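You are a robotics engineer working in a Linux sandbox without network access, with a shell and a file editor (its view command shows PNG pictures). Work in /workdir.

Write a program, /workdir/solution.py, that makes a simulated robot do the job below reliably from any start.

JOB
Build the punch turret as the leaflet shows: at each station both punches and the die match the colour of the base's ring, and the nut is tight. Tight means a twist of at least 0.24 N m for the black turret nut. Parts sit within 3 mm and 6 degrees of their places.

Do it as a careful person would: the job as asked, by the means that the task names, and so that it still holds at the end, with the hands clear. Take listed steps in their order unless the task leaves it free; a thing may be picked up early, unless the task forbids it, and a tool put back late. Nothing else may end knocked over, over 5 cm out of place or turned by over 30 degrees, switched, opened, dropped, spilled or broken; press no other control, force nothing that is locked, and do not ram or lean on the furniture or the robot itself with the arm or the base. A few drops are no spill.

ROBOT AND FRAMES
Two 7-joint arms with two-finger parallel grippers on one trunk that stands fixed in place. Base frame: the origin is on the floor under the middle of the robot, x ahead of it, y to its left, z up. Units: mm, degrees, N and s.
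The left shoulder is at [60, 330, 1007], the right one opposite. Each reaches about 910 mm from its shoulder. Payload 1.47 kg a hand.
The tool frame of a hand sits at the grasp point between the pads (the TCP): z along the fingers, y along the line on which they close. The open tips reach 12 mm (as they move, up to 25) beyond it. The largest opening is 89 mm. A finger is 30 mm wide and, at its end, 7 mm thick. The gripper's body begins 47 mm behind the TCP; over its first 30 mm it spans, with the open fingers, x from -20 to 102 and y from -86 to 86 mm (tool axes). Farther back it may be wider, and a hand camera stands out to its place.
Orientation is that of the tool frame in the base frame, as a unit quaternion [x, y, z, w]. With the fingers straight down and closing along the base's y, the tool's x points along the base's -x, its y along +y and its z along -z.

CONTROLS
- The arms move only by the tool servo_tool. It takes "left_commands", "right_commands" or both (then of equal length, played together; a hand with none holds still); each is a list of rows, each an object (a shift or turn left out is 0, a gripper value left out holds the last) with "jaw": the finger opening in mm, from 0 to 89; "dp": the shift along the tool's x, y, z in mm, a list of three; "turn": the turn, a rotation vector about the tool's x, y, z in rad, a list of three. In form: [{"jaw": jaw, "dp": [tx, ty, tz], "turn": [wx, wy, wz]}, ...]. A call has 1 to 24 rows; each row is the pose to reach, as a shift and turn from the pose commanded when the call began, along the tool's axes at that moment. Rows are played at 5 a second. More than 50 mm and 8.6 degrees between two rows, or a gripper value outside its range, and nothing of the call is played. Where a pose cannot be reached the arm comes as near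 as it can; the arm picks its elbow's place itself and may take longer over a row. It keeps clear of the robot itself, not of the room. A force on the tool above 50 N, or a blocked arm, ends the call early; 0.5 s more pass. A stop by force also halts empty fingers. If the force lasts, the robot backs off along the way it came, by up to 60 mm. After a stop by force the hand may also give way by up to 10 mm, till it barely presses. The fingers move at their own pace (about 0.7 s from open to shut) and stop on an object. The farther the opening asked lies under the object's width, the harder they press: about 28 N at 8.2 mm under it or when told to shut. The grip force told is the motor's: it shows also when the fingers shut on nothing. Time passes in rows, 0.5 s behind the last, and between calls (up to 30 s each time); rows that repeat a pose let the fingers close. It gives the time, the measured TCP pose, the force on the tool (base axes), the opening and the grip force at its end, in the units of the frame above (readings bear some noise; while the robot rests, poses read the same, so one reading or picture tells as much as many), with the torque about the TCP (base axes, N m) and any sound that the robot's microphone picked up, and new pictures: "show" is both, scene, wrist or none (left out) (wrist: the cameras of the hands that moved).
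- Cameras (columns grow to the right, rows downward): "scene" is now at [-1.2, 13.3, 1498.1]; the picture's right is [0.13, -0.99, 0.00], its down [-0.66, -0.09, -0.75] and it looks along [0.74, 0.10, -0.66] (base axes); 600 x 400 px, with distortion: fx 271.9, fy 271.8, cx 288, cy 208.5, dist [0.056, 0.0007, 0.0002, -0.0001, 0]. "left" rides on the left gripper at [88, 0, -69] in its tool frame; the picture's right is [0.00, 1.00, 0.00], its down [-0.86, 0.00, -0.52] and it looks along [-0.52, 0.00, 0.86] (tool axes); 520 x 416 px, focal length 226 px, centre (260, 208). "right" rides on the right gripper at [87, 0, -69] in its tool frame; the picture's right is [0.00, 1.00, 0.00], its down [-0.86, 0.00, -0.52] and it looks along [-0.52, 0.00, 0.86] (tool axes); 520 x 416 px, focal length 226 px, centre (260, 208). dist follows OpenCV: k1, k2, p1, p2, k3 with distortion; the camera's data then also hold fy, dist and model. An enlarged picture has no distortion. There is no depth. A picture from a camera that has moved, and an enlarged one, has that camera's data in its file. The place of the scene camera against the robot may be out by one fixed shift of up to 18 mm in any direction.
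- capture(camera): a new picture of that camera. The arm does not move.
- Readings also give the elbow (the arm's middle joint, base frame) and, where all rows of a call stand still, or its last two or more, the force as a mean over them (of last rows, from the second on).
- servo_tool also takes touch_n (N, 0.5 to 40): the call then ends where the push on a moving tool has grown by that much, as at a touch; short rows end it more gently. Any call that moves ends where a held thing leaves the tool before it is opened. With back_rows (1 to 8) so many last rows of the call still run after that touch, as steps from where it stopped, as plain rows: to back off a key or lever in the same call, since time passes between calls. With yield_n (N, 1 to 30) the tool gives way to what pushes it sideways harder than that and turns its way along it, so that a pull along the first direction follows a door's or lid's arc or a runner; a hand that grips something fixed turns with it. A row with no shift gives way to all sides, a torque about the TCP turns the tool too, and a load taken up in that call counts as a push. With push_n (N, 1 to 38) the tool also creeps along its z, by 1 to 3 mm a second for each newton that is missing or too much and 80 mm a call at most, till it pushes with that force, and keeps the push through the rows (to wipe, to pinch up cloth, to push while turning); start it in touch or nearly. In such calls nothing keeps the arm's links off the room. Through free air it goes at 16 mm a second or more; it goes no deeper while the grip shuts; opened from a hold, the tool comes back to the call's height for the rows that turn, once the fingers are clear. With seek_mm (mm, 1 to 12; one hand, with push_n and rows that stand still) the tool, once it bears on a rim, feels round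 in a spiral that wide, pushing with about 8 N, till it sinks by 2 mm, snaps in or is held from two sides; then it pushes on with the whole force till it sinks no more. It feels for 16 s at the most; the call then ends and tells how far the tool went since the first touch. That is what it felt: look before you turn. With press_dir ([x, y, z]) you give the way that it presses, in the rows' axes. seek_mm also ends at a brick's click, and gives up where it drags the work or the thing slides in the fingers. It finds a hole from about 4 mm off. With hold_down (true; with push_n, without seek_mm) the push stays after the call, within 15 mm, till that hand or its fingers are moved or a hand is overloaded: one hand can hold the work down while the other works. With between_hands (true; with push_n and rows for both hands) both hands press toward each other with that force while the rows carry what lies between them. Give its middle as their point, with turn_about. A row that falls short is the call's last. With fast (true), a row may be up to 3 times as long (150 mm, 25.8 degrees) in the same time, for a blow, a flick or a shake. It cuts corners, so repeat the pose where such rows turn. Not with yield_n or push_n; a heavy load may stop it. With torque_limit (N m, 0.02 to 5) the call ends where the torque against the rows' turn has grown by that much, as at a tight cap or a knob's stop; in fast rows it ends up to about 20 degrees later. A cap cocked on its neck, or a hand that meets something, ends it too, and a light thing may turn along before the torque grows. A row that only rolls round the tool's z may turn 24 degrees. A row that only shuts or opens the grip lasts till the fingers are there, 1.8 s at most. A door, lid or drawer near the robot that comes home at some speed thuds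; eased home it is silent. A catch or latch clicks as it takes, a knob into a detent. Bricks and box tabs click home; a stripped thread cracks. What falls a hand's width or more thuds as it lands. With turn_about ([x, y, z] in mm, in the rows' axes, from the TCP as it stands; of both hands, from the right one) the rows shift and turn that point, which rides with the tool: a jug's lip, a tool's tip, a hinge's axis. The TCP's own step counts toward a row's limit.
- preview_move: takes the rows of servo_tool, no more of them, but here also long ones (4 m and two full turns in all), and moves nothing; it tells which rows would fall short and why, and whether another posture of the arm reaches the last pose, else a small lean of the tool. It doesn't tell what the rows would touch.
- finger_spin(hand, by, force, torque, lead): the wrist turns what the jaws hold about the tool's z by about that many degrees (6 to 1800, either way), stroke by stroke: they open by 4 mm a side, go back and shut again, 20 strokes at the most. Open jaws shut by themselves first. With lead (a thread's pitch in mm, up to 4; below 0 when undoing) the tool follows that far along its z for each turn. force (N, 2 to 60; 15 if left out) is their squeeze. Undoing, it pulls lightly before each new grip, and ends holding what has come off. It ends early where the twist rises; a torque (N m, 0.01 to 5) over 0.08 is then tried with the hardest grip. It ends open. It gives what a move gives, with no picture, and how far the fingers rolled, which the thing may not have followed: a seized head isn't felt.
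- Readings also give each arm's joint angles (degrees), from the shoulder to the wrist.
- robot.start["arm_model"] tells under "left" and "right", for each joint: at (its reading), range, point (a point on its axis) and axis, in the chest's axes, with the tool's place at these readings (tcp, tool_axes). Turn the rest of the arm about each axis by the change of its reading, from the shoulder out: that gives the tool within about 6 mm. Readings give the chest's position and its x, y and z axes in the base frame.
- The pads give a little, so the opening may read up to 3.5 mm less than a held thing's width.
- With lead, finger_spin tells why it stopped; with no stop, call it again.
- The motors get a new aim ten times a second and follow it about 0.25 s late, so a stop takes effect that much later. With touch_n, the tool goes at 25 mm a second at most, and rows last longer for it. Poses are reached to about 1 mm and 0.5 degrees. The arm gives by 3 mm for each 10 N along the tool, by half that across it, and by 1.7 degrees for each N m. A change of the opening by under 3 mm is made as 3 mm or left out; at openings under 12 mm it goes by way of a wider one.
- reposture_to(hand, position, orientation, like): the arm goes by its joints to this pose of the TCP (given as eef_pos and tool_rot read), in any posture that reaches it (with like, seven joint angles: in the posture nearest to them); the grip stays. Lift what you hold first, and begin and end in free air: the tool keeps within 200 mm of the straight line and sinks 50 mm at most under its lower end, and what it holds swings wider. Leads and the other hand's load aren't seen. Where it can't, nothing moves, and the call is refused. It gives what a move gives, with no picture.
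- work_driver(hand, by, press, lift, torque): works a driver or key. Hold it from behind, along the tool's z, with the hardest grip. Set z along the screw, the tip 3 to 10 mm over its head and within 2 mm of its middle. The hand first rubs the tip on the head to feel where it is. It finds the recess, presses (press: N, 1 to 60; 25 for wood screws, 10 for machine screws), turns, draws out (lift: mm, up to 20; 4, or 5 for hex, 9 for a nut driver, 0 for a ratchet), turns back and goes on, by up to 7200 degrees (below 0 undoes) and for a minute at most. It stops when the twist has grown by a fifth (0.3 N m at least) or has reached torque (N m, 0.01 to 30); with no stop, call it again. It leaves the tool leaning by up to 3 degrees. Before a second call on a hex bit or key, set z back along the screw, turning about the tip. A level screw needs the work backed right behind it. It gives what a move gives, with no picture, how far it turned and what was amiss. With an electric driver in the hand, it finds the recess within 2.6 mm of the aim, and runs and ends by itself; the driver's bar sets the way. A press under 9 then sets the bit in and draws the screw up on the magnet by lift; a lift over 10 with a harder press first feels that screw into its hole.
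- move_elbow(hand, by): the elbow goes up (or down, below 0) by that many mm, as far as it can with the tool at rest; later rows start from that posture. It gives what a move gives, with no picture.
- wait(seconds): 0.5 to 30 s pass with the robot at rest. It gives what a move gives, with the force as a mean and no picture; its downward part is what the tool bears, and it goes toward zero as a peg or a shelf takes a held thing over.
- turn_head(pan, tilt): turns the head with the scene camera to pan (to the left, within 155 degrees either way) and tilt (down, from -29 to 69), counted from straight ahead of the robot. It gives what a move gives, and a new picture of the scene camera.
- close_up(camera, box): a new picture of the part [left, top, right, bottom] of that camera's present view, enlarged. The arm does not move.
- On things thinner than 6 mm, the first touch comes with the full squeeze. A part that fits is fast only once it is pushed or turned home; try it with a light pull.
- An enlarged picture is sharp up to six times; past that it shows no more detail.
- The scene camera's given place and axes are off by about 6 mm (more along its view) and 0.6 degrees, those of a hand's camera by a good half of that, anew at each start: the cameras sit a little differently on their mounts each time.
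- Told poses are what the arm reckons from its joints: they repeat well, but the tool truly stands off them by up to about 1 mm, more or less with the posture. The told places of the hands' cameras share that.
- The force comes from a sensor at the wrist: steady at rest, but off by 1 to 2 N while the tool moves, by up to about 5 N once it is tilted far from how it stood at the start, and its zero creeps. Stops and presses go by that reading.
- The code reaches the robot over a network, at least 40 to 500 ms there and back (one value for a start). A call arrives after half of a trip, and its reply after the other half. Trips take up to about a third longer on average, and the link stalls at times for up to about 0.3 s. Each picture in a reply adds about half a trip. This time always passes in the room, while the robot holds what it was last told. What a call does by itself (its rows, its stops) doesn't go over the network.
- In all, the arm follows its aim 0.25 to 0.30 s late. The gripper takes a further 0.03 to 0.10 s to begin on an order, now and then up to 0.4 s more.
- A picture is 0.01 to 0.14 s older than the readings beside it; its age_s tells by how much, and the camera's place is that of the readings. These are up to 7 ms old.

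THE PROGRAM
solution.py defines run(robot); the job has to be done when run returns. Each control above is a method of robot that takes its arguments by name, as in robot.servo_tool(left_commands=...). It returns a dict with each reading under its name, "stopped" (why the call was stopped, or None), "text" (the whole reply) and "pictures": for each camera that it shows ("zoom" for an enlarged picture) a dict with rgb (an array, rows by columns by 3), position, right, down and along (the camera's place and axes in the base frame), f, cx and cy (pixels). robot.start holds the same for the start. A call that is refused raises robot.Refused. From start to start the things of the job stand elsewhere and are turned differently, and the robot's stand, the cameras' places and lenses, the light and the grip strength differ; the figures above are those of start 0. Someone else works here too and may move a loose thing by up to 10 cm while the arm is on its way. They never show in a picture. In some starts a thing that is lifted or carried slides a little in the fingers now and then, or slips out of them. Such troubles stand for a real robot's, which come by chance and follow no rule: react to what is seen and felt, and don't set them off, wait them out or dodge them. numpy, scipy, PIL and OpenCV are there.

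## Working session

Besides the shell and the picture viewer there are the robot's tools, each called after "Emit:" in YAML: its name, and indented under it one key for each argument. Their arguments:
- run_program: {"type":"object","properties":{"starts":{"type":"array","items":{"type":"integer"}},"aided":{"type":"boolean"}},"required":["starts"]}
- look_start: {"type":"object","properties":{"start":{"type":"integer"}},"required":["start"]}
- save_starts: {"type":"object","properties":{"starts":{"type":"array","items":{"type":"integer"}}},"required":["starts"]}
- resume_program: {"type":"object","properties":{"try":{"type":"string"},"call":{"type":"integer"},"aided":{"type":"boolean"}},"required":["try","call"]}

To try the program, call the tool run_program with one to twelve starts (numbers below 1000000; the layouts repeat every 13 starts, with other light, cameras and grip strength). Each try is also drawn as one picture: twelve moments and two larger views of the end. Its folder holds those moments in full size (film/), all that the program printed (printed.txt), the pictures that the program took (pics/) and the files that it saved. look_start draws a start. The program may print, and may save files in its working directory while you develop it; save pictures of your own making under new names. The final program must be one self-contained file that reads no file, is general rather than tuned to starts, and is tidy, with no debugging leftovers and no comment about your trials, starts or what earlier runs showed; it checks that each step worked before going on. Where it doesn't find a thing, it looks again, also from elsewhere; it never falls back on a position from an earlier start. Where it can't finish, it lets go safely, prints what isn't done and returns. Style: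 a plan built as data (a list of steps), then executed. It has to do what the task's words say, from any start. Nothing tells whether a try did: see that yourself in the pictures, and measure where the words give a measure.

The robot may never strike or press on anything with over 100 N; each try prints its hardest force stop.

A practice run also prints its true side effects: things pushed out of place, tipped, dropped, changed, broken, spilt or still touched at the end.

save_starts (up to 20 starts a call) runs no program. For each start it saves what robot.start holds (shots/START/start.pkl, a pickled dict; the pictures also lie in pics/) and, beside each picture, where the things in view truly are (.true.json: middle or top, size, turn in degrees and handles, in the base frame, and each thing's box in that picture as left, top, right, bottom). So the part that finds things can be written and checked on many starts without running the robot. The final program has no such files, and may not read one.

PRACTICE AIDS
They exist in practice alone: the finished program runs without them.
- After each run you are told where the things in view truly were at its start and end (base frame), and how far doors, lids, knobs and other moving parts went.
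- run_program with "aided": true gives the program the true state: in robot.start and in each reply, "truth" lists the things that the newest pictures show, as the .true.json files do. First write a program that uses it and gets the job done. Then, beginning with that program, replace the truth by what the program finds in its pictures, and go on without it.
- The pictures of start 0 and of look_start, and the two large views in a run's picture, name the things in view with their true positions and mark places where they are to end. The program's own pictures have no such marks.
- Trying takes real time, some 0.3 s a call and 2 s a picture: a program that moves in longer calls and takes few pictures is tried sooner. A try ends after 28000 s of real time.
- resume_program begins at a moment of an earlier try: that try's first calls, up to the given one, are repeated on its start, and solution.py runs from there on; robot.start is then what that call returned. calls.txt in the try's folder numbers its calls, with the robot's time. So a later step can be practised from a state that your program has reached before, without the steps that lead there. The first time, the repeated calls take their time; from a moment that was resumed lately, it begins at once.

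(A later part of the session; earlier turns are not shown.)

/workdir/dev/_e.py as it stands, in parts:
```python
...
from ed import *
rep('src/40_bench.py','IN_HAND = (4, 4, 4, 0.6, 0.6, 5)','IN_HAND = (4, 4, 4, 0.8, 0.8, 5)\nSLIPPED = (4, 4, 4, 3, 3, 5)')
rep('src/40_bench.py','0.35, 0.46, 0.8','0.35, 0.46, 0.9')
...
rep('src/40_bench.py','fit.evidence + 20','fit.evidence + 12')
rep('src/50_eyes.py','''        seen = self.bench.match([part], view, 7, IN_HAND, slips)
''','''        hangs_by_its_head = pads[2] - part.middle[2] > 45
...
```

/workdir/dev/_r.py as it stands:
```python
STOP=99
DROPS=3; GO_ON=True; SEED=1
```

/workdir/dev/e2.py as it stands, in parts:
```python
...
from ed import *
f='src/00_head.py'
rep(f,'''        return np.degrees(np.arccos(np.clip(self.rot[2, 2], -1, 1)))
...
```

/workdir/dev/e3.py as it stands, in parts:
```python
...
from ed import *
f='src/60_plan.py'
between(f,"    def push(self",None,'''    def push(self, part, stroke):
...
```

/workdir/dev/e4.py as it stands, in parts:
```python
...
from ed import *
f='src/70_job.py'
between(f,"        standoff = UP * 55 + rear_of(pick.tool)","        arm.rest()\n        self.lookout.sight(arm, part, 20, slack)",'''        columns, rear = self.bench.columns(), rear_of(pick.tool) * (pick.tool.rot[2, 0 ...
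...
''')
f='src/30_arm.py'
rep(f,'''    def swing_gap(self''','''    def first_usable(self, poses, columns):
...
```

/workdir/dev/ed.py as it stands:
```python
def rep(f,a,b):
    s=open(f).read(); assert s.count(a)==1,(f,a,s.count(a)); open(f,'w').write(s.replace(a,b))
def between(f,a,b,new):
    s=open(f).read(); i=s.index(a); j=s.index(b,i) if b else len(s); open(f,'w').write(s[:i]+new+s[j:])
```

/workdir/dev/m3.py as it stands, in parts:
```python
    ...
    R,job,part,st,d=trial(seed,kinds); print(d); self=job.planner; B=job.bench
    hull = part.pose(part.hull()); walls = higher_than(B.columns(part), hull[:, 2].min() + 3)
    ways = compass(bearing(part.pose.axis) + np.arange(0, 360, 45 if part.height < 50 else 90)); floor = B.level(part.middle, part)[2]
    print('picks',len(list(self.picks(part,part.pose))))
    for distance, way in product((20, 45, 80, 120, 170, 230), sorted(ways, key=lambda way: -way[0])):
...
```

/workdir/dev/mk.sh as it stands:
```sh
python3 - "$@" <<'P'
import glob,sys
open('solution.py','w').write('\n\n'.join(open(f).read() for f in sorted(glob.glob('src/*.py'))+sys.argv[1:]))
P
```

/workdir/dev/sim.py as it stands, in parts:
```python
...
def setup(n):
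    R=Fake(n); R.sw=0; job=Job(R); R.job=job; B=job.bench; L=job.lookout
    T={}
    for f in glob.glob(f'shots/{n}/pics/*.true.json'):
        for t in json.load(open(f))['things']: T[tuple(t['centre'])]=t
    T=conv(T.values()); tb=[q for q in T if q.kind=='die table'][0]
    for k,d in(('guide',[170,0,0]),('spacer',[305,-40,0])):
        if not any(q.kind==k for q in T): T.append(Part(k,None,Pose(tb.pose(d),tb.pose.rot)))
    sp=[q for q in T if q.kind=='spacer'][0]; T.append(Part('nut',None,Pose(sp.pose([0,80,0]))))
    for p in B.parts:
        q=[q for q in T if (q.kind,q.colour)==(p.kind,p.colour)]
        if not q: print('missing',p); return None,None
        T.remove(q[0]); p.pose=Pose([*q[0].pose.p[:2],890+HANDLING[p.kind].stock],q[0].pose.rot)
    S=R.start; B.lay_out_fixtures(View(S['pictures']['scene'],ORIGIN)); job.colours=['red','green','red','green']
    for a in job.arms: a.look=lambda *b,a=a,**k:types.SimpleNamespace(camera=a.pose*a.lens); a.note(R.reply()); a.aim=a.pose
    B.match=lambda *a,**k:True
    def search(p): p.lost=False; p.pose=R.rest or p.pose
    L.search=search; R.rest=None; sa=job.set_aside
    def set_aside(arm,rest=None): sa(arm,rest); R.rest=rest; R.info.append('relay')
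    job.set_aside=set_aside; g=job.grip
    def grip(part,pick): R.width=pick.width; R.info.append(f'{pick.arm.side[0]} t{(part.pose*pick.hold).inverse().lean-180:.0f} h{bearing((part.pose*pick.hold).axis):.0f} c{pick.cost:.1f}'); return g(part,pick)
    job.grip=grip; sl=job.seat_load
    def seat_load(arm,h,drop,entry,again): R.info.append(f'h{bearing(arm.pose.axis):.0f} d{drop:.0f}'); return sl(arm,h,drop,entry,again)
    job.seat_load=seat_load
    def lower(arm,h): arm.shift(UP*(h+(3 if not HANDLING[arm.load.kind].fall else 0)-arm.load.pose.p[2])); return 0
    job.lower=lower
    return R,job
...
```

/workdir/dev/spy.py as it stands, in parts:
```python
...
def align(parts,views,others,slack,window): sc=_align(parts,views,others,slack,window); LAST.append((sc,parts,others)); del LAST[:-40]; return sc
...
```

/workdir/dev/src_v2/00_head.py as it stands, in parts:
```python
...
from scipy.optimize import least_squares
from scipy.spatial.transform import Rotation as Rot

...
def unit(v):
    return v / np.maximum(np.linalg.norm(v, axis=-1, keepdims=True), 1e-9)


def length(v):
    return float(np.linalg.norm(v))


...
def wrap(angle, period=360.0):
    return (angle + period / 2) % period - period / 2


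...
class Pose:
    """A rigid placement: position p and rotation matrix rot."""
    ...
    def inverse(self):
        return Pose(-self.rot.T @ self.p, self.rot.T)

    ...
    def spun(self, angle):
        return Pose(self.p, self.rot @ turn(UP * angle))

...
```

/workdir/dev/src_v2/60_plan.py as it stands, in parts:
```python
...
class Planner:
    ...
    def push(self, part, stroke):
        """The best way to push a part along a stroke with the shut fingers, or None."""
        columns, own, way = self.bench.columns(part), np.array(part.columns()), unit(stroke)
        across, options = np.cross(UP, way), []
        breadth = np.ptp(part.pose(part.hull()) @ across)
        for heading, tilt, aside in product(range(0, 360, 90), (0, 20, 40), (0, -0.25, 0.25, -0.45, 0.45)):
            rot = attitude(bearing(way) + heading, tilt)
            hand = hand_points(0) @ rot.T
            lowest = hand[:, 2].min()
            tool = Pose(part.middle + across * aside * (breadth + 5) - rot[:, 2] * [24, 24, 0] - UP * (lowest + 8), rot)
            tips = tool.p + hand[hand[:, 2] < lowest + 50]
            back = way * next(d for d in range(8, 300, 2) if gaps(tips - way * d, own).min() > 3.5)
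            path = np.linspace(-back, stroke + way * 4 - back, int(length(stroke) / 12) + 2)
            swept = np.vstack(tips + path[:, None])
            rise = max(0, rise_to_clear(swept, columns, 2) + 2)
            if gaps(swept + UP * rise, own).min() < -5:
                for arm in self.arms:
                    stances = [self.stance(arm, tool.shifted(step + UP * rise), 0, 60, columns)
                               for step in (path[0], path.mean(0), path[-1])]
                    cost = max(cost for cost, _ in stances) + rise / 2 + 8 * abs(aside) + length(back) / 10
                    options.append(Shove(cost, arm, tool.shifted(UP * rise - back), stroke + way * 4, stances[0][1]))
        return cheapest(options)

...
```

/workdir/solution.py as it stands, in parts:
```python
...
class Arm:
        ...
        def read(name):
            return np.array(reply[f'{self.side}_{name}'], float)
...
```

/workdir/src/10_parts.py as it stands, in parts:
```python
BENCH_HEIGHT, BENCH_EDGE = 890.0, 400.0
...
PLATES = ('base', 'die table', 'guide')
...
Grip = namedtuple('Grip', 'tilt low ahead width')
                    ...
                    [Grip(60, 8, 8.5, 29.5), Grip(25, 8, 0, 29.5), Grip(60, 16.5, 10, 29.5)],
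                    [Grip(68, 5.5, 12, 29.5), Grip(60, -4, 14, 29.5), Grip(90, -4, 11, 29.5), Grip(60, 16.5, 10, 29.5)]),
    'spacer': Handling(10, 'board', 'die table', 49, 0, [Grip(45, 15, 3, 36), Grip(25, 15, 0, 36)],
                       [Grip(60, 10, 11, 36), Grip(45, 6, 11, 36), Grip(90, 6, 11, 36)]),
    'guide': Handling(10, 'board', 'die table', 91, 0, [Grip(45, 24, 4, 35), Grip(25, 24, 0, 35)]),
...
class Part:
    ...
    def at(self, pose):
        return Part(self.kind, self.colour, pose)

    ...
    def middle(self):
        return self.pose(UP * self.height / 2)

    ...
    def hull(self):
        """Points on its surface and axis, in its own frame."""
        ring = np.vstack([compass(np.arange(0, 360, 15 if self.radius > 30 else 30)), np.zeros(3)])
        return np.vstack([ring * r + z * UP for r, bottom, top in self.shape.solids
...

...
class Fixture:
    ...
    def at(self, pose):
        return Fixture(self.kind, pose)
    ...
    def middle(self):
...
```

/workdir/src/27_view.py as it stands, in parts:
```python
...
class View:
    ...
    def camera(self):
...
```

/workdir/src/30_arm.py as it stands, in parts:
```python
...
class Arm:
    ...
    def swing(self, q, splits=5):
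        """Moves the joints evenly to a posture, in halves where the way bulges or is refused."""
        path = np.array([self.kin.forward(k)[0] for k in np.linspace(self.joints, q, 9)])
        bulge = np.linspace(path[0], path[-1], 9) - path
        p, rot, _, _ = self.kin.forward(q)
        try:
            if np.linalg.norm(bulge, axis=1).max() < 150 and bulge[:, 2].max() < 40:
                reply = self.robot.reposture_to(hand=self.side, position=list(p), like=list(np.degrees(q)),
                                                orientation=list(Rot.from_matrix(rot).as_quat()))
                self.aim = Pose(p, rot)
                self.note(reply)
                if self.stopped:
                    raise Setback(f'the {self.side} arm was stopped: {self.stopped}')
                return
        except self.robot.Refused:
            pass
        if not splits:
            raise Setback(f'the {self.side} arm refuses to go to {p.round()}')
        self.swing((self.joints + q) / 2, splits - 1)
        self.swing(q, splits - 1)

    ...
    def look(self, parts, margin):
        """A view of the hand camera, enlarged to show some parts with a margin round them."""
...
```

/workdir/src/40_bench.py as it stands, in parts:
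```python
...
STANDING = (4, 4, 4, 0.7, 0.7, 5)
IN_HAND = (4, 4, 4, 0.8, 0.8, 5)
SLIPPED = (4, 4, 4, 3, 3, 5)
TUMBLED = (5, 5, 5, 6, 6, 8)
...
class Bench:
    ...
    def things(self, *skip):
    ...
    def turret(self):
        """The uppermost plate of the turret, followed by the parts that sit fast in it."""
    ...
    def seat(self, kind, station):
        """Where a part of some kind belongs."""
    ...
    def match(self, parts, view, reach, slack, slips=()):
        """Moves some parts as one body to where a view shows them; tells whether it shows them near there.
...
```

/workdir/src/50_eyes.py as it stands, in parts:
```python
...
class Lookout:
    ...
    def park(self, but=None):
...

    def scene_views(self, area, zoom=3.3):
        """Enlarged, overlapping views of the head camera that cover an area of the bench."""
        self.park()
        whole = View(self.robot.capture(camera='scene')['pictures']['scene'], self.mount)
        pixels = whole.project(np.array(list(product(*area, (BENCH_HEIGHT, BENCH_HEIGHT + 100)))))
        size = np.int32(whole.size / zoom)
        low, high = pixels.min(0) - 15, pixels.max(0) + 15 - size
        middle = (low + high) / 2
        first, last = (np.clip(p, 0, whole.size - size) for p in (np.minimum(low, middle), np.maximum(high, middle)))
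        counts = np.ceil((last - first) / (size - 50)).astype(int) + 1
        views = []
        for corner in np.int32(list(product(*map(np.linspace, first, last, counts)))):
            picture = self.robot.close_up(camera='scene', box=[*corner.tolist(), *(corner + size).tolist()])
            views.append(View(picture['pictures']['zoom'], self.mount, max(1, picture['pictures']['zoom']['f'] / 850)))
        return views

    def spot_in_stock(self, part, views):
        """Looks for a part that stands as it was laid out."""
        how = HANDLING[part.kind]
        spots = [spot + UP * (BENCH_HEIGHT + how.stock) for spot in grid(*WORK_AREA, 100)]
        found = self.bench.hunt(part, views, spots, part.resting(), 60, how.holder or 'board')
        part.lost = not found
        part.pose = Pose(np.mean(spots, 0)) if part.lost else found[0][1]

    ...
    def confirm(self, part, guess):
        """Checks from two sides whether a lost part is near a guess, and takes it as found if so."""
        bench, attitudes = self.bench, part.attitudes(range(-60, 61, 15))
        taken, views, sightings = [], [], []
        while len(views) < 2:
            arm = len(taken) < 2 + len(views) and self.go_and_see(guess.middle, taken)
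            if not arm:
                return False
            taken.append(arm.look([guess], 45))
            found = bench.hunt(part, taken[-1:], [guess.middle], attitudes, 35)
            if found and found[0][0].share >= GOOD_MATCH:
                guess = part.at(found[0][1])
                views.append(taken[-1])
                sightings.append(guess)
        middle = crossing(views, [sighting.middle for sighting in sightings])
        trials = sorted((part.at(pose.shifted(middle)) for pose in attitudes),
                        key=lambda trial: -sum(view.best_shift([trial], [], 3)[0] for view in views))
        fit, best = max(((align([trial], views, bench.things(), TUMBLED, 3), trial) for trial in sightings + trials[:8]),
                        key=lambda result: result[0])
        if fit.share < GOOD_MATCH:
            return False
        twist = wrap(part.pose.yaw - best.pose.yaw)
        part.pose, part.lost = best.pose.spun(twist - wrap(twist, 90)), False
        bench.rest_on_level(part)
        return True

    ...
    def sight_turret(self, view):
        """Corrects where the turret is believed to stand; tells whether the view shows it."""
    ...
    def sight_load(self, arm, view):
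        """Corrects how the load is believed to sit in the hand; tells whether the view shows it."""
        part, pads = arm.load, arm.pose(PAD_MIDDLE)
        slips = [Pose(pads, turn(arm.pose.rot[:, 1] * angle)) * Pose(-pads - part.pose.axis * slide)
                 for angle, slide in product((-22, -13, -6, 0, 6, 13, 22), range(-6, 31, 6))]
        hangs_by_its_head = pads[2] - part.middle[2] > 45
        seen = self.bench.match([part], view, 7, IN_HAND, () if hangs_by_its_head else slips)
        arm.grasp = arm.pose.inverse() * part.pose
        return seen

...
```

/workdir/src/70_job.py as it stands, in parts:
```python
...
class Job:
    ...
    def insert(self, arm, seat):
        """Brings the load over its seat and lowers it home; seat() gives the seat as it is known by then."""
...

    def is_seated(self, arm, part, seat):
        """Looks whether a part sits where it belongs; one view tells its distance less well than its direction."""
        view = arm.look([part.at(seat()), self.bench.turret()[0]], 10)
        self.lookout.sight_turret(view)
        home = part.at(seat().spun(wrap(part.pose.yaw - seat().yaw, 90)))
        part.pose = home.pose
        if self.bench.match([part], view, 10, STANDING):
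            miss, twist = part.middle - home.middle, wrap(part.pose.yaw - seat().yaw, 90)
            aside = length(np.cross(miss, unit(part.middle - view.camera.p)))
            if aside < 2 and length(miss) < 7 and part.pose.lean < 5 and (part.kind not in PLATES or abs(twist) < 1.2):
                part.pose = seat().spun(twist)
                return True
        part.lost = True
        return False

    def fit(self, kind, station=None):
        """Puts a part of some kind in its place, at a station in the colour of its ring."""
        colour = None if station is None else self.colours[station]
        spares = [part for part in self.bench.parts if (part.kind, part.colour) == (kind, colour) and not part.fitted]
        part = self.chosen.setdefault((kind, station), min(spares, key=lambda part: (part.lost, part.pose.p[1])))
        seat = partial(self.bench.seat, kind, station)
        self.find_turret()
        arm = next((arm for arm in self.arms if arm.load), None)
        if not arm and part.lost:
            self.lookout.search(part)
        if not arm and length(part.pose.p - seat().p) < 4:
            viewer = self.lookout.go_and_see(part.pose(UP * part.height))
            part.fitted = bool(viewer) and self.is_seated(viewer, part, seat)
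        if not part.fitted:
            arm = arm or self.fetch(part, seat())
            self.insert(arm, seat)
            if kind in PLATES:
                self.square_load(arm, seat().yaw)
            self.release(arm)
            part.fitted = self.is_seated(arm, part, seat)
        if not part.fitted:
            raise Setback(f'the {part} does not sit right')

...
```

```bash
cd /workdir && cp -r src dev/src_029 && cat > dev/e30.py <<'P'
import sys; sys.path.insert(0,'dev')
from ed import *
rep('src/30_arm.py',"""            if np.linalg.norm(bulge, axis=1).max() < 150 and bulge[:, 2].max() < 40:
""","""            if bulge < 40:
""")
rep('src/30_arm.py',"""        bulge = np.linspace(path[0], path[-1], 9) - path
""","""        bulge = np.linalg.norm(np.linspace(path[0], path[-1], 9) - path, axis=1).max()
""")
rep('src/40_bench.py',"SLIPPED = (","HANGING = (4, 4, 4, 0.15, 0.15, 5)\nSLIPPED = (")
rep('src/50_eyes.py',"""        seen = self.bench.match([part], view, 7, IN_HAND, () if hangs_by_its_head else slips)
""","""        seen = self.bench.match([part], view, 7, *((HANGING, ()) if hangs_by_its_head else (IN_HAND, slips)))
""")
rep('src/50_eyes.py',"""    def scene_views(self, area, zoom=3.3):
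        \"\"\"Enlarged, overlapping views of the head camera that cover an area of the bench.\"\"\"""",
"""    def scene_views(self, area, zoom=3.3, heights=(BENCH_HEIGHT, BENCH_HEIGHT + 100)):
        \"\"\"Enlarged, overlapping views of the head camera that cover an area of the bench.\"\"\"""")
rep('src/50_eyes.py',"product(*area, (BENCH_HEIGHT, BENCH_HEIGHT + 100))","product(*area, heights)")
rep('src/50_eyes.py',"""    def spot_in_stock(self""","""    def side_view(self):
        \"\"\"The head camera's view of the turret, corrected to agree with where that is believed to stand.\"\"\"
        plate = self.bench.turret()[0]
        believed, (x, y, z) = plate.pose, plate.middle[:, None]
        view = self.scene_views((x, y), 5, z)[0]
        self.bench.match([plate], view, 15, STANDING)
        view.told, plate.pose = believed * plate.pose.inverse() * view.told, believed
        return view

    def spot_in_stock(self""")
between('src/70_job.py',"    def is_seated(","    def fit(",'''    def shows_seated(self, view, part, seat):
        """Whether a view shows a part where it belongs; it tells the part's distance less well than its direction."""
        self.lookout.sight_turret(view)
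        home = part.at(seat().spun(wrap(part.pose.yaw - seat().yaw, 90)))
        part.pose = home.pose
        if self.bench.match([part], view, 10, STANDING):
            miss, twist = part.middle - home.middle, wrap(part.pose.yaw - seat().yaw, 90)
            aside = length(np.cross(miss, unit(part.middle - view.camera.p)))
            square = part.pose.lean < 5 and (part.kind not in PLATES or abs(twist) < 1.2)
            if aside < 2 and length(miss) < 7 and miss[2] < 3.5 and square:
                part.pose = seat().spun(twist)
                return True
        part.lost = True
        return False

    def is_seated(self, arm, part, seat):
        """Checks a part from above, and an upper punch also from the side, since it may stand on its die."""
        return (self.shows_seated(arm.look([part.at(seat()), self.bench.turret()[0]], 10), part, seat)
                and (part.kind != 'upper punch' or self.shows_seated(self.lookout.side_view(), part, seat)))

''')
rep('src/60_plan.py',"""        breadth = np.ptp(part.pose(part.hull()) @ across)
""","""        hull = part.pose(part.hull())
        breadth = np.ptp(hull @ across)
""")
rep('src/60_plan.py',"""            path = np.linspace(-back, stroke + way * 4 - back, int(length(stroke) / 12) + 2)
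""","""            travel = stroke + way * cdist(tips - back, hull).min()
            path = np.linspace(-back, travel - back, int(length(travel) / 12) + 2)
""")
rep('src/60_plan.py',"stroke + way * 4, stances","travel, stances")
rep('src/00_head.py',"from scipy.spatial.transform","from scipy.spatial.distance import cdist\nfrom scipy.spatial.transform")
P
python3 dev/e30.py; sh dev/mk.sh; awk 'length>120{print FILENAME": "FNR": "length}' src/*.py; sed -n 60,200p dev/sim.py; cat dev/mc.py | head -50
```

```text
src/10_parts.py: 49: 121
src/50_eyes.py: 170: 121
def dry(R,job,steps,show=True):
    for st in steps:
        if st.action in(Job.calibrate,Job.survey,Job.read_rings): continue
        R.info=[]; R.warn=[]; R.zs=[]; R.sw=0; t=time.time(); ok=attempt(job,st.action,*st.arguments)
        if show or not ok or R.warn or 'relay' in R.info or len(R.zs)>1 and max(R.zs[:-1])>R.zs[-1]+45 and 'table' not in st.title and 'guide' not in st.title: print(f'{st.title[-28:]:28}','' if ok else 'FAIL',R.info,set(R.warn) or '',R.sw,R.zs,f'{time.time()-t:.0f}s')
        if not ok: return False
    return True
if __name__=='__main__':
    for n in map(int,sys.argv[2:]):
        R,job=setup(n)
        if R: job.withdraw(); print('start',n,job.bench.base.pose.p,job.bench.base.pose.yaw); dry(R,job,PLAN,sys.argv[1]=='v')
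# planning coverage for dropped parts
import sys; sys.path.insert(0,'dev')
from sim import *
import io,contextlib,collections
def build_to(job,kind):
    B=job.bench
    for st in PLAN:
        if st.action is not Job.fit: continue
        k=st.arguments[0]; s=st.arguments[1] if len(st.arguments)>1 else None
        if k==kind and (s is None or rng.random()<.35 or st is [x for x in PLAN if x.arguments[:1]==(k,)][-1]): return st
        c=None if s is None else job.colours[s]
        p=min([p for p in B.parts if (p.kind,p.colour)==(k,c) and not p.fitted],key=lambda p:p.pose.p[1]); p.pose=B.seat(k,s); p.fitted=True
def settle(B,p):
    pts=p.pose(p.hull()); top=B.level(p.middle,p)[2]; p.pose=p.pose.shifted(UP*(top-pts[:,2].min()))
def drop(B,p,seat):
    a,b=p.pose.p,seat.p
    while True:
        t=rng.random()**1.5; c=a+(b-a)*t+rng.normal(0,40,3); c[2]=0
        if c[0]<425: continue
        lean=90+{'lower punch':2.4,'upper punch':-2.2}.get(p.kind,0)
        if p.kind=='die' and rng.random()<.15: lean=180
        R=turn(UP*rng.uniform(0,360))@turn([0,lean,0]); p.pose=Pose(c-R[:,2]*p.height/2,R); settle(B,p)
        def room():
            pts=p.pose(p.hull()); return gaps(pts,higher_than(B.columns(p),pts[:,2].min()+1)).min()
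        if room()<0: continue
        if rng.random()<.6 and lean<170:
            side=unit(np.cross(UP,p.pose.axis))*rng.choice([-1,1]); ax=rng.random()<.7
            for i in range(int(rng.uniform(0,150))):
                old=p.pose; p.pose=old.shifted(side); settle(B,p)
                if room()<0 or p.pose.p[2]>old.p[2]+.5:
                    p.pose=old; ok=False
                    for d in(2,-2):
                        if not ax: break
                        q=Pose(p.middle+side*.5,turn(UP*d))*Pose(-p.middle)*old; p.pose=q
                        if room()>=0 and B.level(p.middle,p)[2]<=q(p.hull())[:,2].min()+.5: ok=True; break
                        p.pose=old
                    if not ok: break
        if p.middle[0]>425: return
def trial(seed,kinds):
    global rng; rng=np.random.default_rng(seed); n=seed%13; R,job=setup(n); B=job.bench
    if not R: return
    job.withdraw(); B.base.pose=BASE_PLACE; kind=kinds[rng.integers(len(kinds))]; st=build_to(job,kind); s=st.arguments[1] if len(st.arguments)>1 else None; c=None if s is None else job.colours[s]
    p=min([p for p in B.parts if (p.kind,p.colour)==(kind,c) and not p.fitted],key=lambda p:p.pose.p[1]); job.chosen[kind,s]=p
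    drop(B,p,B.seat(kind,s)); d=f'{seed} {kind} st{s} at{(p.middle-UP*890).round()} dir{bearing(p.pose.axis):.0f} lean{p.pose.lean:.0f}'
    def search(q):
        q.lost=False
        if R.rest: q.pose=R.rest; R.rest=None
        settle(B,q)
    job.lookout.search=search; sh=job.shove
    def shove(q): a=q.pose.p; R.width=0; sh(q); R.info.append(f'shove{(q.pose.p-a).round()[:2]}')
```

```bash
cd /workdir && cat > dev/e31.py <<'P'
import sys; sys.path.insert(0,'dev')
from ed import *
rep('src/10_parts.py',"""                    [Grip(68, 5.5, 12, 29.5), Grip(60, -4, 14, 29.5), Grip(90, -4, 11, 29.5), Grip(60, 16.5, 10, 29.5)]),
""","""                    [Grip(68, 5.5, 12, 29.5), Grip(60, -4, 14, 29.5), Grip(90, -4, 11, 29.5),
                     Grip(60, 16.5, 10, 29.5)]),
""")
rep('src/50_eyes.py',"""        fit, best = max(((align([trial], views, bench.things(), TUMBLED, 3), trial) for trial in sightings + trials[:8]),
                        key=lambda result: result[0])
""","""        results = [(align([trial], views, bench.things(), TUMBLED, 3), trial) for trial in sightings + trials[:8]]
        fit, best = max(results, key=lambda result: result[0])
""")
rep('dev/sim.py',"    B.match=lambda *a,**k:True\n","    B.match=lambda *a,**k:True\n    L.side_view=lambda:(L.park(),types.SimpleNamespace(camera=Pose([0,0,1500])))[1]\n")
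P
python3 dev/e31.py; sh dev/mk.sh; (timeout 500 python3 dev/sim.py q 0 1 2 3 4 5 6 > /tmp/s1.txt 2>&1 &) ; timeout 500 python3 dev/sim.py q 7 8 9 10 11 12 2>&1 | cut -c1-200; sleep 20; cut -c1-200 /tmp/s1.txt
```

```text
start 7 [619. 105. 890.] 5.0
lower punch at the far right  ['r t-60 h-3 c11.0', 'h112 d0']  14 [216, 184, 152, 118, 119] 1s
start 8 [626.  99. 890.] 9.0
lower punch at the far right  ['r t-60 h-19 c10.8', 'h117 d0']  11 [216, 192, 168, 144, 119] 1s
start 9 [652.  86. 890.] -6.000000000000001
fit the guide                 ['l t-45 h-27 c6.0', 'h-33 d0'] {'jump 0.8'} 10 [236, 236, 236, 236, 236, 282, 282] 1s
start 10 [616. 100. 890.] 3.0000000000000004
lower punch at the far right  ['r t-25 h78 c15.9', 'h67 d0']  5 [308, 138] 1s
ower punch at the near right  ['r t-60 h48 c3.0', 'h42 d0']  14 [119, 187, 119, 119, 119, 119] 1s
start 11 [593.  94. 890.] -29.000000000000004
lower punch at the far right  ['r t-60 h0 c11.4', 'h102 d0']  12 [216, 184, 152, 119] 1s
ower punch at the near right  ['r t-60 h50 c2.8', 'h42 d0']  13 [121, 186, 121, 120, 119] 1s
start 12 [669. 103. 890.] 10.999999999999998
lower punch at the far right  ['r t-60 h25 c11.6', 'h72 d0']  10 [216, 197, 177, 158, 139, 119] 1s
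ower punch at the near right  ['r t-60 h45 c3.0', 'h42 d0']  14 [121, 185, 121, 120, 119, 119] 1s
start 0 [602. 111. 890.] 0.0
lower punch at the far right  ['r t-60 h-8 c8.9', 'h112 d0']  8 [156, 138, 197, 119] 1s
start 1 [584.  91. 890.] -13.000000000000002
lower punch at the far right  ['r t-60 h22 c11.6', 'h72 d0']  9 [216, 197, 177, 158, 139, 119] 1s
start 2 [585. 110. 890.] 3.0000000000000004
lower punch at the far right  ['r t-60 h12 c11.3', 'h102 d0']  8 [175, 216, 184, 152, 119] 1s
start 3 [645.  85. 890.] 17.0
lower punch at the far right  ['r t-60 h-5 c8.7', 'h112 d0']  8 [156, 143, 197, 129] 1s
start 4 [611.  87. 890.] 18.0
ower punch at the near right  ['r t-60 h50 c2.8', 'h42 d0']  13 [121, 180, 121, 120, 119] 1s
start 5 [663.  91. 890.] -9.0
lower punch at the far right  ['r t-60 h12 c12.2', 'h87 d0']  6 [216, 168, 119] 2s
start 6 [584. 109. 890.] -23.000000000000004
lower punch at the far right  ['r t-25 h62 c16.3', 'h67 d0']  10 [235, 187, 138] 1s
ower punch at the near right  ['r t-60 h52 c2.8', 'h42 d0']  12 [216, 184, 152, 119] 1s
```

```bash
cd /workdir && printf 'STOP=99\nDROPS=2; GO_ON=True; SEED=2\n' > dev/_r.py && sh dev/mk.sh dev/spy.py dev/_r.py && python3 -c "import ast;ast.parse(open('solution.py').read());print('ok')" && grep -n "side_view\|cdist\|HANGING\|bulge" solution.py | cut -c1-150
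```

```text
ok
13:from scipy.spatial.distance import cdist
853:        """Moves the joints evenly to a posture, in halves where the way bulges or is refused."""
855:        bulge = np.linalg.norm(np.linspace(path[0], path[-1], 9) - path, axis=1).max()
858:            if bulge < 40:
902:HANGING = (4, 4, 4, 0.15, 0.15, 5)
1100:    def side_view(self):
1263:        seen = self.bench.match([part], view, 7, *((HANGING, ()) if hangs_by_its_head else (IN_HAND, slips)))
1415:            travel = stroke + way * cdist(tips - back, hull).min()
1716:                and (part.kind != 'upper punch' or self.shows_seated(self.lookout.side_view(), part, seat)))
```

Emit:
run_program:
  starts: [26,27,28,29,30,36,34,38]
  aided: true

```text
start 26: the program ran to its end; ended at 1422 s after 928 calls; force stops 0; side effects: none; picture: runs/030_start26/film.png
truly, at the start (base frame, mm): turret base middle [602.0, 111.0, 998.0], turned -90.0 degrees; silver die table middle [546.0, 345.0, 924.0], turned -96.0 degrees; blue punch guide middle [715.0, 328.0, 918.0], turned -96.0 degrees; brass turret spacer middle [845.0, 275.0, 921.0], turned -96.0 degrees; green lower punch middle [596.0, -91.0, 943.0], turned -98.0 degrees; green die middle [522.0, -80.0, 909.0], turned -98.0 degrees; green upper punch middle [680.0, -103.0, 945.0], turned -98.0 degrees; red lower punch middle [578.0, -213.0, 943.0], turned -98.0 degrees; red die middle [504.0, -202.0, 909.0], turned -98.0 degrees; red upper punch middle [662.0, -225.0, 945.0], turned -98.0 degrees; green lower punch middle [587.0, -152.0, 943.0], turned -98.0 degrees; green die middle [513.0, -141.0, 909.0], turned -98.0 degrees; green upper punch middle [671.0, -164.0, 945.0], turned -98.0 degrees; red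 lower punch middle [569.0, -275.0, 943.0], turned -98.0 degrees; red die middle [495.0, -264.0, 909.0], turned -98.0 degrees; red upper punch middle [654.0, -287.0, 945.0], turned -98.0 degrees
truly, at the end (base frame, mm): turret base middle [578.0, 99.0, 998.0], turned -93.0 degrees; silver die table middle [577.0, 99.0, 993.0], turned -93.0 degrees; blue punch guide middle [578.0, 98.0, 1078.0], turned -93.0 degrees; brass turret spacer middle [578.0, 99.0, 1039.0], turned -98.0 degrees; green lower punch middle [546.0, 134.0, 949.0], turned -92.0 degrees; green die middle [546.0, 134.0, 992.0], turned -96.0 degrees; green upper punch middle [547.0, 134.0, 1045.0], turned -47.0 degrees; red lower punch middle [612.0, 131.0, 949.0], turned -167.0 degrees; red die middle [612.0, 130.0, 992.0], turned -154.0 degrees; red upper punch middle [543.0, 67.0, 1045.0], turned -66.0 degrees; green lower punch middle [609.0, 64.0, 949.0], turned 14.0 degrees; green die middle [609.0, 64.0, 992.0], turned -95.0 degrees; green upper punch middle [610.0, 64.0, 1045.0], turned -75.0 degrees; red lower punch middle [543.0, 67.0, 949.0], turned -83.0 degrees; red die middle [543.0, 67.0, 992.0], turned -107.0 degrees; red upper punch middle [613.0, 130.0, 1045.0], turned -112.0 degrees
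drops [7, 20]
Setback the red lower punch slipped out of the right hand
Setback the green upper punch slipped out of the left hand
Setback the green upper punch cannot be made out in the hand
Setback the green upper punch is not where it was
built

start 27: the program ran to its end; ended at 1622 s after 1053 calls; force stops 0; side effects: none; picture: runs/030_start27/film.png
truly, at the start (base frame, mm): turret base middle [584.0, 91.0, 998.0], turned -103.0 degrees; silver die table middle [544.0, 332.0, 924.0], turned -87.0 degrees; blue punch guide middle [713.0, 342.0, 918.0], turned -87.0 degrees; brass turret spacer middle [851.0, 310.0, 921.0], turned -87.0 degrees; green lower punch middle [554.0, -94.0, 943.0], turned -78.0 degrees; green die middle [481.0, -110.0, 909.0], turned -78.0 degrees; green upper punch middle [637.0, -76.0, 945.0], turned -78.0 degrees; red lower punch middle [580.0, -215.0, 943.0], turned -78.0 degrees; red die middle [507.0, -231.0, 909.0], turned -78.0 degrees; red upper punch middle [663.0, -197.0, 945.0], turned -78.0 degrees; green lower punch middle [567.0, -155.0, 943.0], turned -78.0 degrees; green die middle [494.0, -170.0, 909.0], turned -78.0 degrees; green upper punch middle [650.0, -137.0, 945.0], turned -78.0 degrees; red lower punch middle [593.0, -276.0, 943.0], turned -78.0 degrees; red die middle [519.0, -292.0, 909.0], turned -78.0 degrees; red upper punch middle [676.0, -258.0, 945.0], turned -78.0 degrees
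truly, at the end (base frame, mm): turret base middle [578.0, 71.0, 998.0], turned -71.0 degrees; silver die table middle [578.0, 71.0, 993.0], turned -72.0 degrees; blue punch guide middle [578.0, 70.0, 1078.0], turned -71.0 degrees; brass turret spacer middle [579.0, 71.0, 1039.0], turned -68.0 degrees; green lower punch middle [536.0, 91.0, 949.0], turned -48.0 degrees; green die middle [536.0, 91.0, 992.0], turned -51.0 degrees; green upper punch middle [535.0, 91.0, 1045.0], turned -77.0 degrees; red lower punch middle [599.0, 113.0, 949.0], turned -125.0 degrees; red die middle [599.0, 112.0, 992.0], turned -115.0 degrees; red upper punch middle [557.0, 29.0, 1045.0], turned -88.0 degrees; green lower punch middle [621.0, 50.0, 949.0], turned -5.0 degrees; green die middle [620.0, 50.0, 992.0], turned -22.0 degrees; green upper punch middle [620.0, 50.0, 1045.0], turned -45.0 degrees; red lower punch middle [557.0, 28.0, 949.0], turned -109.0 degrees; red die middle [557.0, 28.0, 992.0], turned -73.0 degrees; red upper punch middle [598.0, 112.0, 1045.0], turned -52.0 degrees
drops [7, 20]
Setback the red lower punch slipped out of the right hand
Setback the red lower punch cannot be made out in the hand
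Setback the green upper punch slipped out of the left hand
Setback something is in the way of the hand at the green upper punch
Setback the turret is not where it was
built

start 28: the program ran to its end; ended at 1278 s after 889 calls; force stops 0; side effects: none; picture: runs/030_start28/film.png
truly, at the start (base frame, mm): turret base middle [585.0, 110.0, 998.0], turned -87.0 degrees; silver die table middle [513.0, 306.0, 924.0], turned -87.0 degrees; blue punch guide middle [683.0, 315.0, 918.0], turned -87.0 degrees; brass turret spacer middle [820.0, 281.0, 921.0], turned -87.0 degrees; green lower punch middle [588.0, -76.0, 943.0], turned -88.0 degrees; green die middle [513.0, -79.0, 909.0], turned -88.0 degrees; green upper punch middle [673.0, -72.0, 945.0], turned -88.0 degrees; red lower punch middle [593.0, -200.0, 943.0], turned -88.0 degrees; red die middle [518.0, -202.0, 909.0], turned -88.0 degrees; red upper punch middle [678.0, -196.0, 945.0], turned -88.0 degrees; green lower punch middle [591.0, -138.0, 943.0], turned -88.0 degrees; green die middle [516.0, -140.0, 909.0], turned -88.0 degrees; green upper punch middle [676.0, -134.0, 945.0], turned -88.0 degrees; red lower punch middle [596.0, -261.0, 943.0], turned -88.0 degrees; red die middle [521.0, -264.0, 909.0], turned -88.0 degrees; red upper punch middle [681.0, -258.0, 945.0], turned -88.0 degrees
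truly, at the end (base frame, mm): turret base middle [576.0, 99.0, 998.0], turned -92.0 degrees; silver die table middle [576.0, 99.0, 993.0], turned -92.0 degrees; blue punch guide middle [576.0, 99.0, 1078.0], turned -92.0 degrees; brass turret spacer middle [576.0, 98.0, 1039.0], turned -135.0 degrees; green lower punch middle [544.0, 133.0, 949.0], turned -80.0 degrees; green die middle [544.0, 133.0, 992.0], turned -99.0 degrees; green upper punch middle [544.0, 133.0, 1045.0], turned -128.0 degrees; red lower punch middle [611.0, 131.0, 949.0], turned -154.0 degrees; red die middle [611.0, 131.0, 992.0], turned -146.0 degrees; red upper punch middle [542.0, 66.0, 1045.0], turned -102.0 degrees; green lower punch middle [608.0, 65.0, 949.0], turned -5.0 degrees; green die middle [608.0, 65.0, 992.0], turned -36.0 degrees; green upper punch middle [609.0, 64.0, 1045.0], turned -70.0 degrees; red lower punch middle [542.0, 67.0, 949.0], turned -95.0 degrees; red die middle [542.0, 67.0, 992.0], turned -112.0 degrees; red upper punch middle [611.0, 131.0, 1045.0], turned -82.0 degrees
drops [13, 14]
Setback the red die slipped out of the right hand
Setback the red die slipped out of the left hand
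Setback the spacer slipped out of the left hand
Setback the spacer slipped out of the left hand
Setback the green upper punch slipped out of the left hand
built

start 29: the program ran to its end; ended at 1455 s after 953 calls; force stops 0; side effects: none; picture: runs/030_start29/film.png
truly, at the start (base frame, mm): turret base middle [645.0, 85.0, 998.0], turned -73.0 degrees; silver die table middle [549.0, 346.0, 924.0], turned -95.0 degrees; blue punch guide middle [718.0, 331.0, 918.0], turned -95.0 degrees; brass turret spacer middle [849.0, 279.0, 921.0], turned -95.0 degrees; green lower punch middle [581.0, -88.0, 943.0], turned -95.0 degrees; green die middle [506.0, -81.0, 909.0], turned -95.0 degrees; green upper punch middle [666.0, -96.0, 945.0], turned -95.0 degrees; red lower punch middle [569.0, -211.0, 943.0], turned -95.0 degrees; red die middle [495.0, -204.0, 909.0], turned -95.0 degrees; red upper punch middle [654.0, -219.0, 945.0], turned -95.0 degrees; green lower punch middle [575.0, -150.0, 943.0], turned -95.0 degrees; green die middle [501.0, -143.0, 909.0], turned -95.0 degrees; green upper punch middle [660.0, -158.0, 945.0], turned -95.0 degrees; red lower punch middle [564.0, -273.0, 943.0], turned -95.0 degrees; red die middle [489.0, -266.0, 909.0], turned -95.0 degrees; red upper punch middle [648.0, -281.0, 945.0], turned -95.0 degrees
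truly, at the end (base frame, mm): turret base middle [576.0, 94.0, 998.0], turned -94.0 degrees; silver die table middle [576.0, 94.0, 993.0], turned -94.0 degrees; blue punch guide middle [577.0, 93.0, 1078.0], turned -94.0 degrees; brass turret spacer middle [577.0, 93.0, 1039.0], turned -99.0 degrees; green lower punch middle [545.0, 129.0, 949.0], turned -99.0 degrees; green die middle [546.0, 129.0, 992.0], turned -94.0 degrees; green upper punch middle [546.0, 129.0, 1045.0], turned -146.0 degrees; red lower punch middle [612.0, 124.0, 949.0], turned -164.0 degrees; red die middle [612.0, 124.0, 992.0], turned -150.0 degrees; red upper punch middle [541.0, 62.0, 1045.0], turned -62.0 degrees; green lower punch middle [607.0, 58.0, 949.0], turned -7.0 degrees; green die middle [607.0, 58.0, 992.0], turned -96.0 degrees; green upper punch middle [607.0, 58.0, 1045.0], turned -46.0 degrees; red lower punch middle [541.0, 63.0, 949.0], turned -104.0 degrees; red die middle [541.0, 63.0, 992.0], turned -113.0 degrees; red upper punch middle [612.0, 124.0, 1045.0], turned -110.0 degrees
drops [9, 19]
Setback the die table slipped out of the left hand
Setback the green upper punch slipped out of the right hand
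Setback the green upper punch does not come to rest where it can be taken
Setback the green upper punch does not sit right
built

start 30: the program ran to its end; ended at 2892 s after 1616 calls; force stops 0; side effects: none; picture: runs/030_start30/film.png
truly, at the start (base frame, mm): turret base middle [611.0, 87.0, 998.0], turned -72.0 degrees; silver die table middle [550.0, 339.0, 924.0], turned -98.0 degrees; blue punch guide middle [718.0, 316.0, 918.0], turned -98.0 degrees; brass turret spacer middle [846.0, 257.0, 921.0], turned -98.0 degrees; green lower punch middle [573.0, -81.0, 943.0], turned -90.0 degrees; green die middle [498.0, -80.0, 909.0], turned -90.0 degrees; green upper punch middle [658.0, -82.0, 945.0], turned -90.0 degrees; red lower punch middle [572.0, -205.0, 943.0], turned -90.0 degrees; red die middle [497.0, -204.0, 909.0], turned -90.0 degrees; red upper punch middle [657.0, -206.0, 945.0], turned -90.0 degrees; green lower punch middle [573.0, -143.0, 943.0], turned -90.0 degrees; green die middle [498.0, -142.0, 909.0], turned -90.0 degrees; green upper punch middle [658.0, -144.0, 945.0], turned -90.0 degrees; red lower punch middle [572.0, -267.0, 943.0], turned -90.0 degrees; red die middle [497.0, -266.0, 909.0], turned -90.0 degrees; red upper punch middle [657.0, -268.0, 945.0], turned -90.0 degrees
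truly, at the end (base frame, mm): turret base middle [571.0, 95.0, 998.0], turned -93.0 degrees; silver die table middle [571.0, 95.0, 993.0], turned -93.0 degrees; blue punch guide middle [571.0, 95.0, 1078.0], turned -92.0 degrees; brass turret spacer middle [571.0, 95.0, 1039.0], turned -101.0 degrees; green lower punch middle [540.0, 130.0, 949.0], turned -83.0 degrees; green die middle [539.0, 130.0, 992.0], turned -90.0 degrees; green upper punch middle [539.0, 130.0, 1045.0], turned -148.0 degrees; red lower punch middle [606.0, 127.0, 949.0], turned -9.0 degrees; red die middle [606.0, 127.0, 992.0], turned -148.0 degrees; red upper punch middle [537.0, 63.0, 1045.0], turned -92.0 degrees; green lower punch middle [603.0, 61.0, 949.0], turned -3.0 degrees; green die middle [603.0, 61.0, 992.0], turned -90.0 degrees; green upper punch middle [770.0, -38.0, 901.0], turned -79.0 degrees; red lower punch middle [537.0, 64.0, 949.0], turned -99.0 degrees; red die middle [536.0, 63.0, 992.0], turned -101.0 degrees; red upper punch middle [606.0, 127.0, 1045.0], turned -104.0 degrees
drops [8, 19]
Setback the red lower punch slipped out of the left hand
Setback the green upper punch slipped out of the right hand
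Setback the green upper punch is nowhere to be seen
Setback the green upper punch is nowhere to be seen
Setback the green upper punch is nowhere to be seen
Setback the green upper punch is nowhere to be seen
NOT DONE fit the upper punch at the far right
built

start 36: the program ran to its end; ended at 1124 s after 782 calls; force stops 0; side effects: none; picture: runs/030_start36/film.png
truly, at the start (base frame, mm): turret base middle [616.0, 100.0, 998.0], turned -87.0 degrees; silver die table middle [544.0, 371.0, 924.0], turned -100.0 degrees; blue punch guide middle [711.0, 341.0, 918.0], turned -100.0 degrees; brass turret spacer middle [836.0, 277.0, 921.0], turned -100.0 degrees; green lower punch middle [576.0, -54.0, 943.0], turned -82.0 degrees; green die middle [502.0, -65.0, 909.0], turned -82.0 degrees; green upper punch middle [660.0, -41.0, 945.0], turned -82.0 degrees; red lower punch middle [594.0, -176.0, 943.0], turned -82.0 degrees; red die middle [520.0, -187.0, 909.0], turned -82.0 degrees; red upper punch middle [678.0, -164.0, 945.0], turned -82.0 degrees; green lower punch middle [585.0, -115.0, 943.0], turned -82.0 degrees; green die middle [511.0, -126.0, 909.0], turned -82.0 degrees; green upper punch middle [669.0, -103.0, 945.0], turned -82.0 degrees; red lower punch middle [603.0, -238.0, 943.0], turned -82.0 degrees; red die middle [529.0, -249.0, 909.0], turned -82.0 degrees; red upper punch middle [687.0, -225.0, 945.0], turned -82.0 degrees
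truly, at the end (base frame, mm): turret base middle [576.0, 99.0, 998.0], turned -93.0 degrees; silver die table middle [576.0, 99.0, 993.0], turned -93.0 degrees; blue punch guide middle [576.0, 99.0, 1078.0], turned -92.0 degrees; brass turret spacer middle [575.0, 99.0, 1039.0], turned -108.0 degrees; green lower punch middle [544.0, 133.0, 949.0], turned -74.0 degrees; green die middle [544.0, 133.0, 992.0], turned -86.0 degrees; green upper punch middle [544.0, 134.0, 1045.0], turned -158.0 degrees; red lower punch middle [611.0, 131.0, 949.0], turned -149.0 degrees; red die middle [610.0, 130.0, 992.0], turned -147.0 degrees; red upper punch middle [541.0, 67.0, 1045.0], turned -108.0 degrees; green lower punch middle [608.0, 65.0, 949.0], turned -85.0 degrees; green die middle [607.0, 65.0, 992.0], turned -98.0 degrees; green upper punch middle [607.0, 64.0, 1045.0], turned -73.0 degrees; red lower punch middle [541.0, 67.0, 949.0], turned -90.0 degrees; red die middle [541.0, 67.0, 992.0], turned -101.0 degrees; red upper punch middle [610.0, 130.0, 1045.0], turned -162.0 degrees
drops [10, 13]
Setback the green die slipped out of the right hand
Setback the red die slipped out of the left hand
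built

start 34: the program ran to its end; ended at 1338 s after 862 calls; force stops 0; side effects: none; picture: runs/030_start34/film.png
truly, at the start (base frame, mm): turret base middle [626.0, 99.0, 998.0], turned -81.0 degrees; silver die table middle [550.0, 293.0, 924.0], turned -90.0 degrees; blue punch guide middle [720.0, 292.0, 918.0], turned -90.0 degrees; brass turret spacer middle [854.0, 252.0, 921.0], turned -90.0 degrees; green lower punch middle [628.0, -78.0, 943.0], turned -109.0 degrees; green die middle [557.0, -53.0, 909.0], turned -109.0 degrees; green upper punch middle [708.0, -106.0, 945.0], turned -109.0 degrees; red lower punch middle [587.0, -195.0, 943.0], turned -109.0 degrees; red die middle [516.0, -171.0, 909.0], turned -109.0 degrees; red upper punch middle [667.0, -223.0, 945.0], turned -109.0 degrees; green lower punch middle [607.0, -137.0, 943.0], turned -109.0 degrees; green die middle [536.0, -112.0, 909.0], turned -109.0 degrees; green upper punch middle [688.0, -164.0, 945.0], turned -109.0 degrees; red lower punch middle [567.0, -254.0, 943.0], turned -109.0 degrees; red die middle [496.0, -229.0, 909.0], turned -109.0 degrees; red upper punch middle [647.0, -282.0, 945.0], turned -109.0 degrees
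truly, at the end (base frame, mm): turret base middle [580.0, 99.0, 998.0], turned -93.0 degrees; silver die table middle [579.0, 99.0, 993.0], turned -94.0 degrees; blue punch guide middle [580.0, 99.0, 1078.0], turned -93.0 degrees; brass turret spacer middle [579.0, 99.0, 1039.0], turned -153.0 degrees; green lower punch middle [549.0, 134.0, 949.0], turned -118.0 degrees; green die middle [548.0, 134.0, 992.0], turned -150.0 degrees; green upper punch middle [548.0, 134.0, 1045.0], turned -152.0 degrees; red lower punch middle [615.0, 130.0, 949.0], turned -157.0 degrees; red die middle [614.0, 130.0, 992.0], turned -149.0 degrees; red upper punch middle [544.0, 68.0, 1045.0], turned -82.0 degrees; green lower punch middle [611.0, 64.0, 949.0], turned 11.0 degrees; green die middle [760.0, -120.0, 904.0], turned -29.0 degrees; green upper punch middle [611.0, 64.0, 1045.0], turned -80.0 degrees; red lower punch middle [544.0, 68.0, 949.0], turned -81.0 degrees; red die middle [544.0, 68.0, 992.0], turned -100.0 degrees; red upper punch middle [615.0, 130.0, 1045.0], turned -123.0 degrees
drops [10, 13]
Setback the green die slipped out of the right hand
Setback no hand can get at the green die
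Setback no hand can get at the green die
Setback no hand can get at the green die
Setback no hand can get at the green die
NOT DONE fit the die at the far right
Setback the red die slipped out of the left hand
built

start 38: the program ran to its end; ended at 3944 s after 1759 calls; force stops 0; side effects: tt lower1 on the floor; picture: runs/030_start38/film.png
truly, at the start (base frame, mm): turret base middle [669.0, 103.0, 998.0], turned -79.0 degrees; silver die table middle [521.0, 322.0, 924.0], turned -81.0 degrees; blue punch guide middle [689.0, 350.0, 918.0], turned -81.0 degrees; brass turret spacer middle [828.0, 332.0, 921.0], turned -81.0 degrees; green lower punch middle [560.0, -85.0, 943.0], turned -75.0 degrees; green die middle [487.0, -105.0, 909.0], turned -75.0 degrees; green upper punch middle [642.0, -63.0, 945.0], turned -75.0 degrees; red lower punch middle [592.0, -205.0, 943.0], turned -75.0 degrees; red die middle [519.0, -225.0, 909.0], turned -75.0 degrees; red upper punch middle [674.0, -183.0, 945.0], turned -75.0 degrees; green lower punch middle [576.0, -145.0, 943.0], turned -75.0 degrees; green die middle [503.0, -165.0, 909.0], turned -75.0 degrees; green upper punch middle [658.0, -123.0, 945.0], turned -75.0 degrees; red lower punch middle [608.0, -265.0, 943.0], turned -75.0 degrees; red die middle [535.0, -285.0, 909.0], turned -75.0 degrees; red upper punch middle [690.0, -243.0, 945.0], turned -75.0 degrees
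truly, at the end (base frame, mm): turret base middle [578.0, 99.0, 998.0], turned -93.0 degrees; silver die table middle [577.0, 98.0, 993.0], turned -93.0 degrees; blue punch guide middle [578.0, 99.0, 1078.0], turned -92.0 degrees; brass turret spacer middle [577.0, 99.0, 1039.0], turned -84.0 degrees; green lower punch middle [547.0, 133.0, 949.0], turned -68.0 degrees; green die middle [546.0, 133.0, 992.0], turned -83.0 degrees; green upper punch middle [642.0, -63.0, 945.0], turned -75.0 degrees; red lower punch middle [398.0, -317.0, 11.0], turned 169.0 degrees; red die middle [613.0, 130.0, 992.0], turned -103.0 degrees; red upper punch middle [674.0, -183.0, 945.0], turned -75.0 degrees; green lower punch middle [610.0, 63.0, 949.0], turned -23.0 degrees; green die middle [609.0, 63.0, 992.0], turned -39.0 degrees; green upper punch middle [658.0, -123.0, 945.0], turned -75.0 degrees; red lower punch middle [543.0, 67.0, 949.0], turned -73.0 degrees; red die middle [543.0, 67.0, 992.0], turned -84.0 degrees; red upper punch middle [690.0, -243.0, 945.0], turned -75.0 degrees
drops [8, 19]
Setback the red lower punch slipped out of the left hand
Setback the red lower punch is nowhere to be seen
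Setback the red lower punch is nowhere to be seen
Setback the red lower punch is nowhere to be seen
Setback the red lower punch is nowhere to be seen
NOT DONE fit the lower punch at the far left
Setback the guide slipped out of the left hand
Setback the nut slipped out of the left hand
Setback the nut slipped out of the left hand
Setback the nut does not come to rest where it can be taken
Setback the nut does not come to rest where it can be taken
Setback the nut does not come to rest where it can be taken
NOT DONE put the nut on
```

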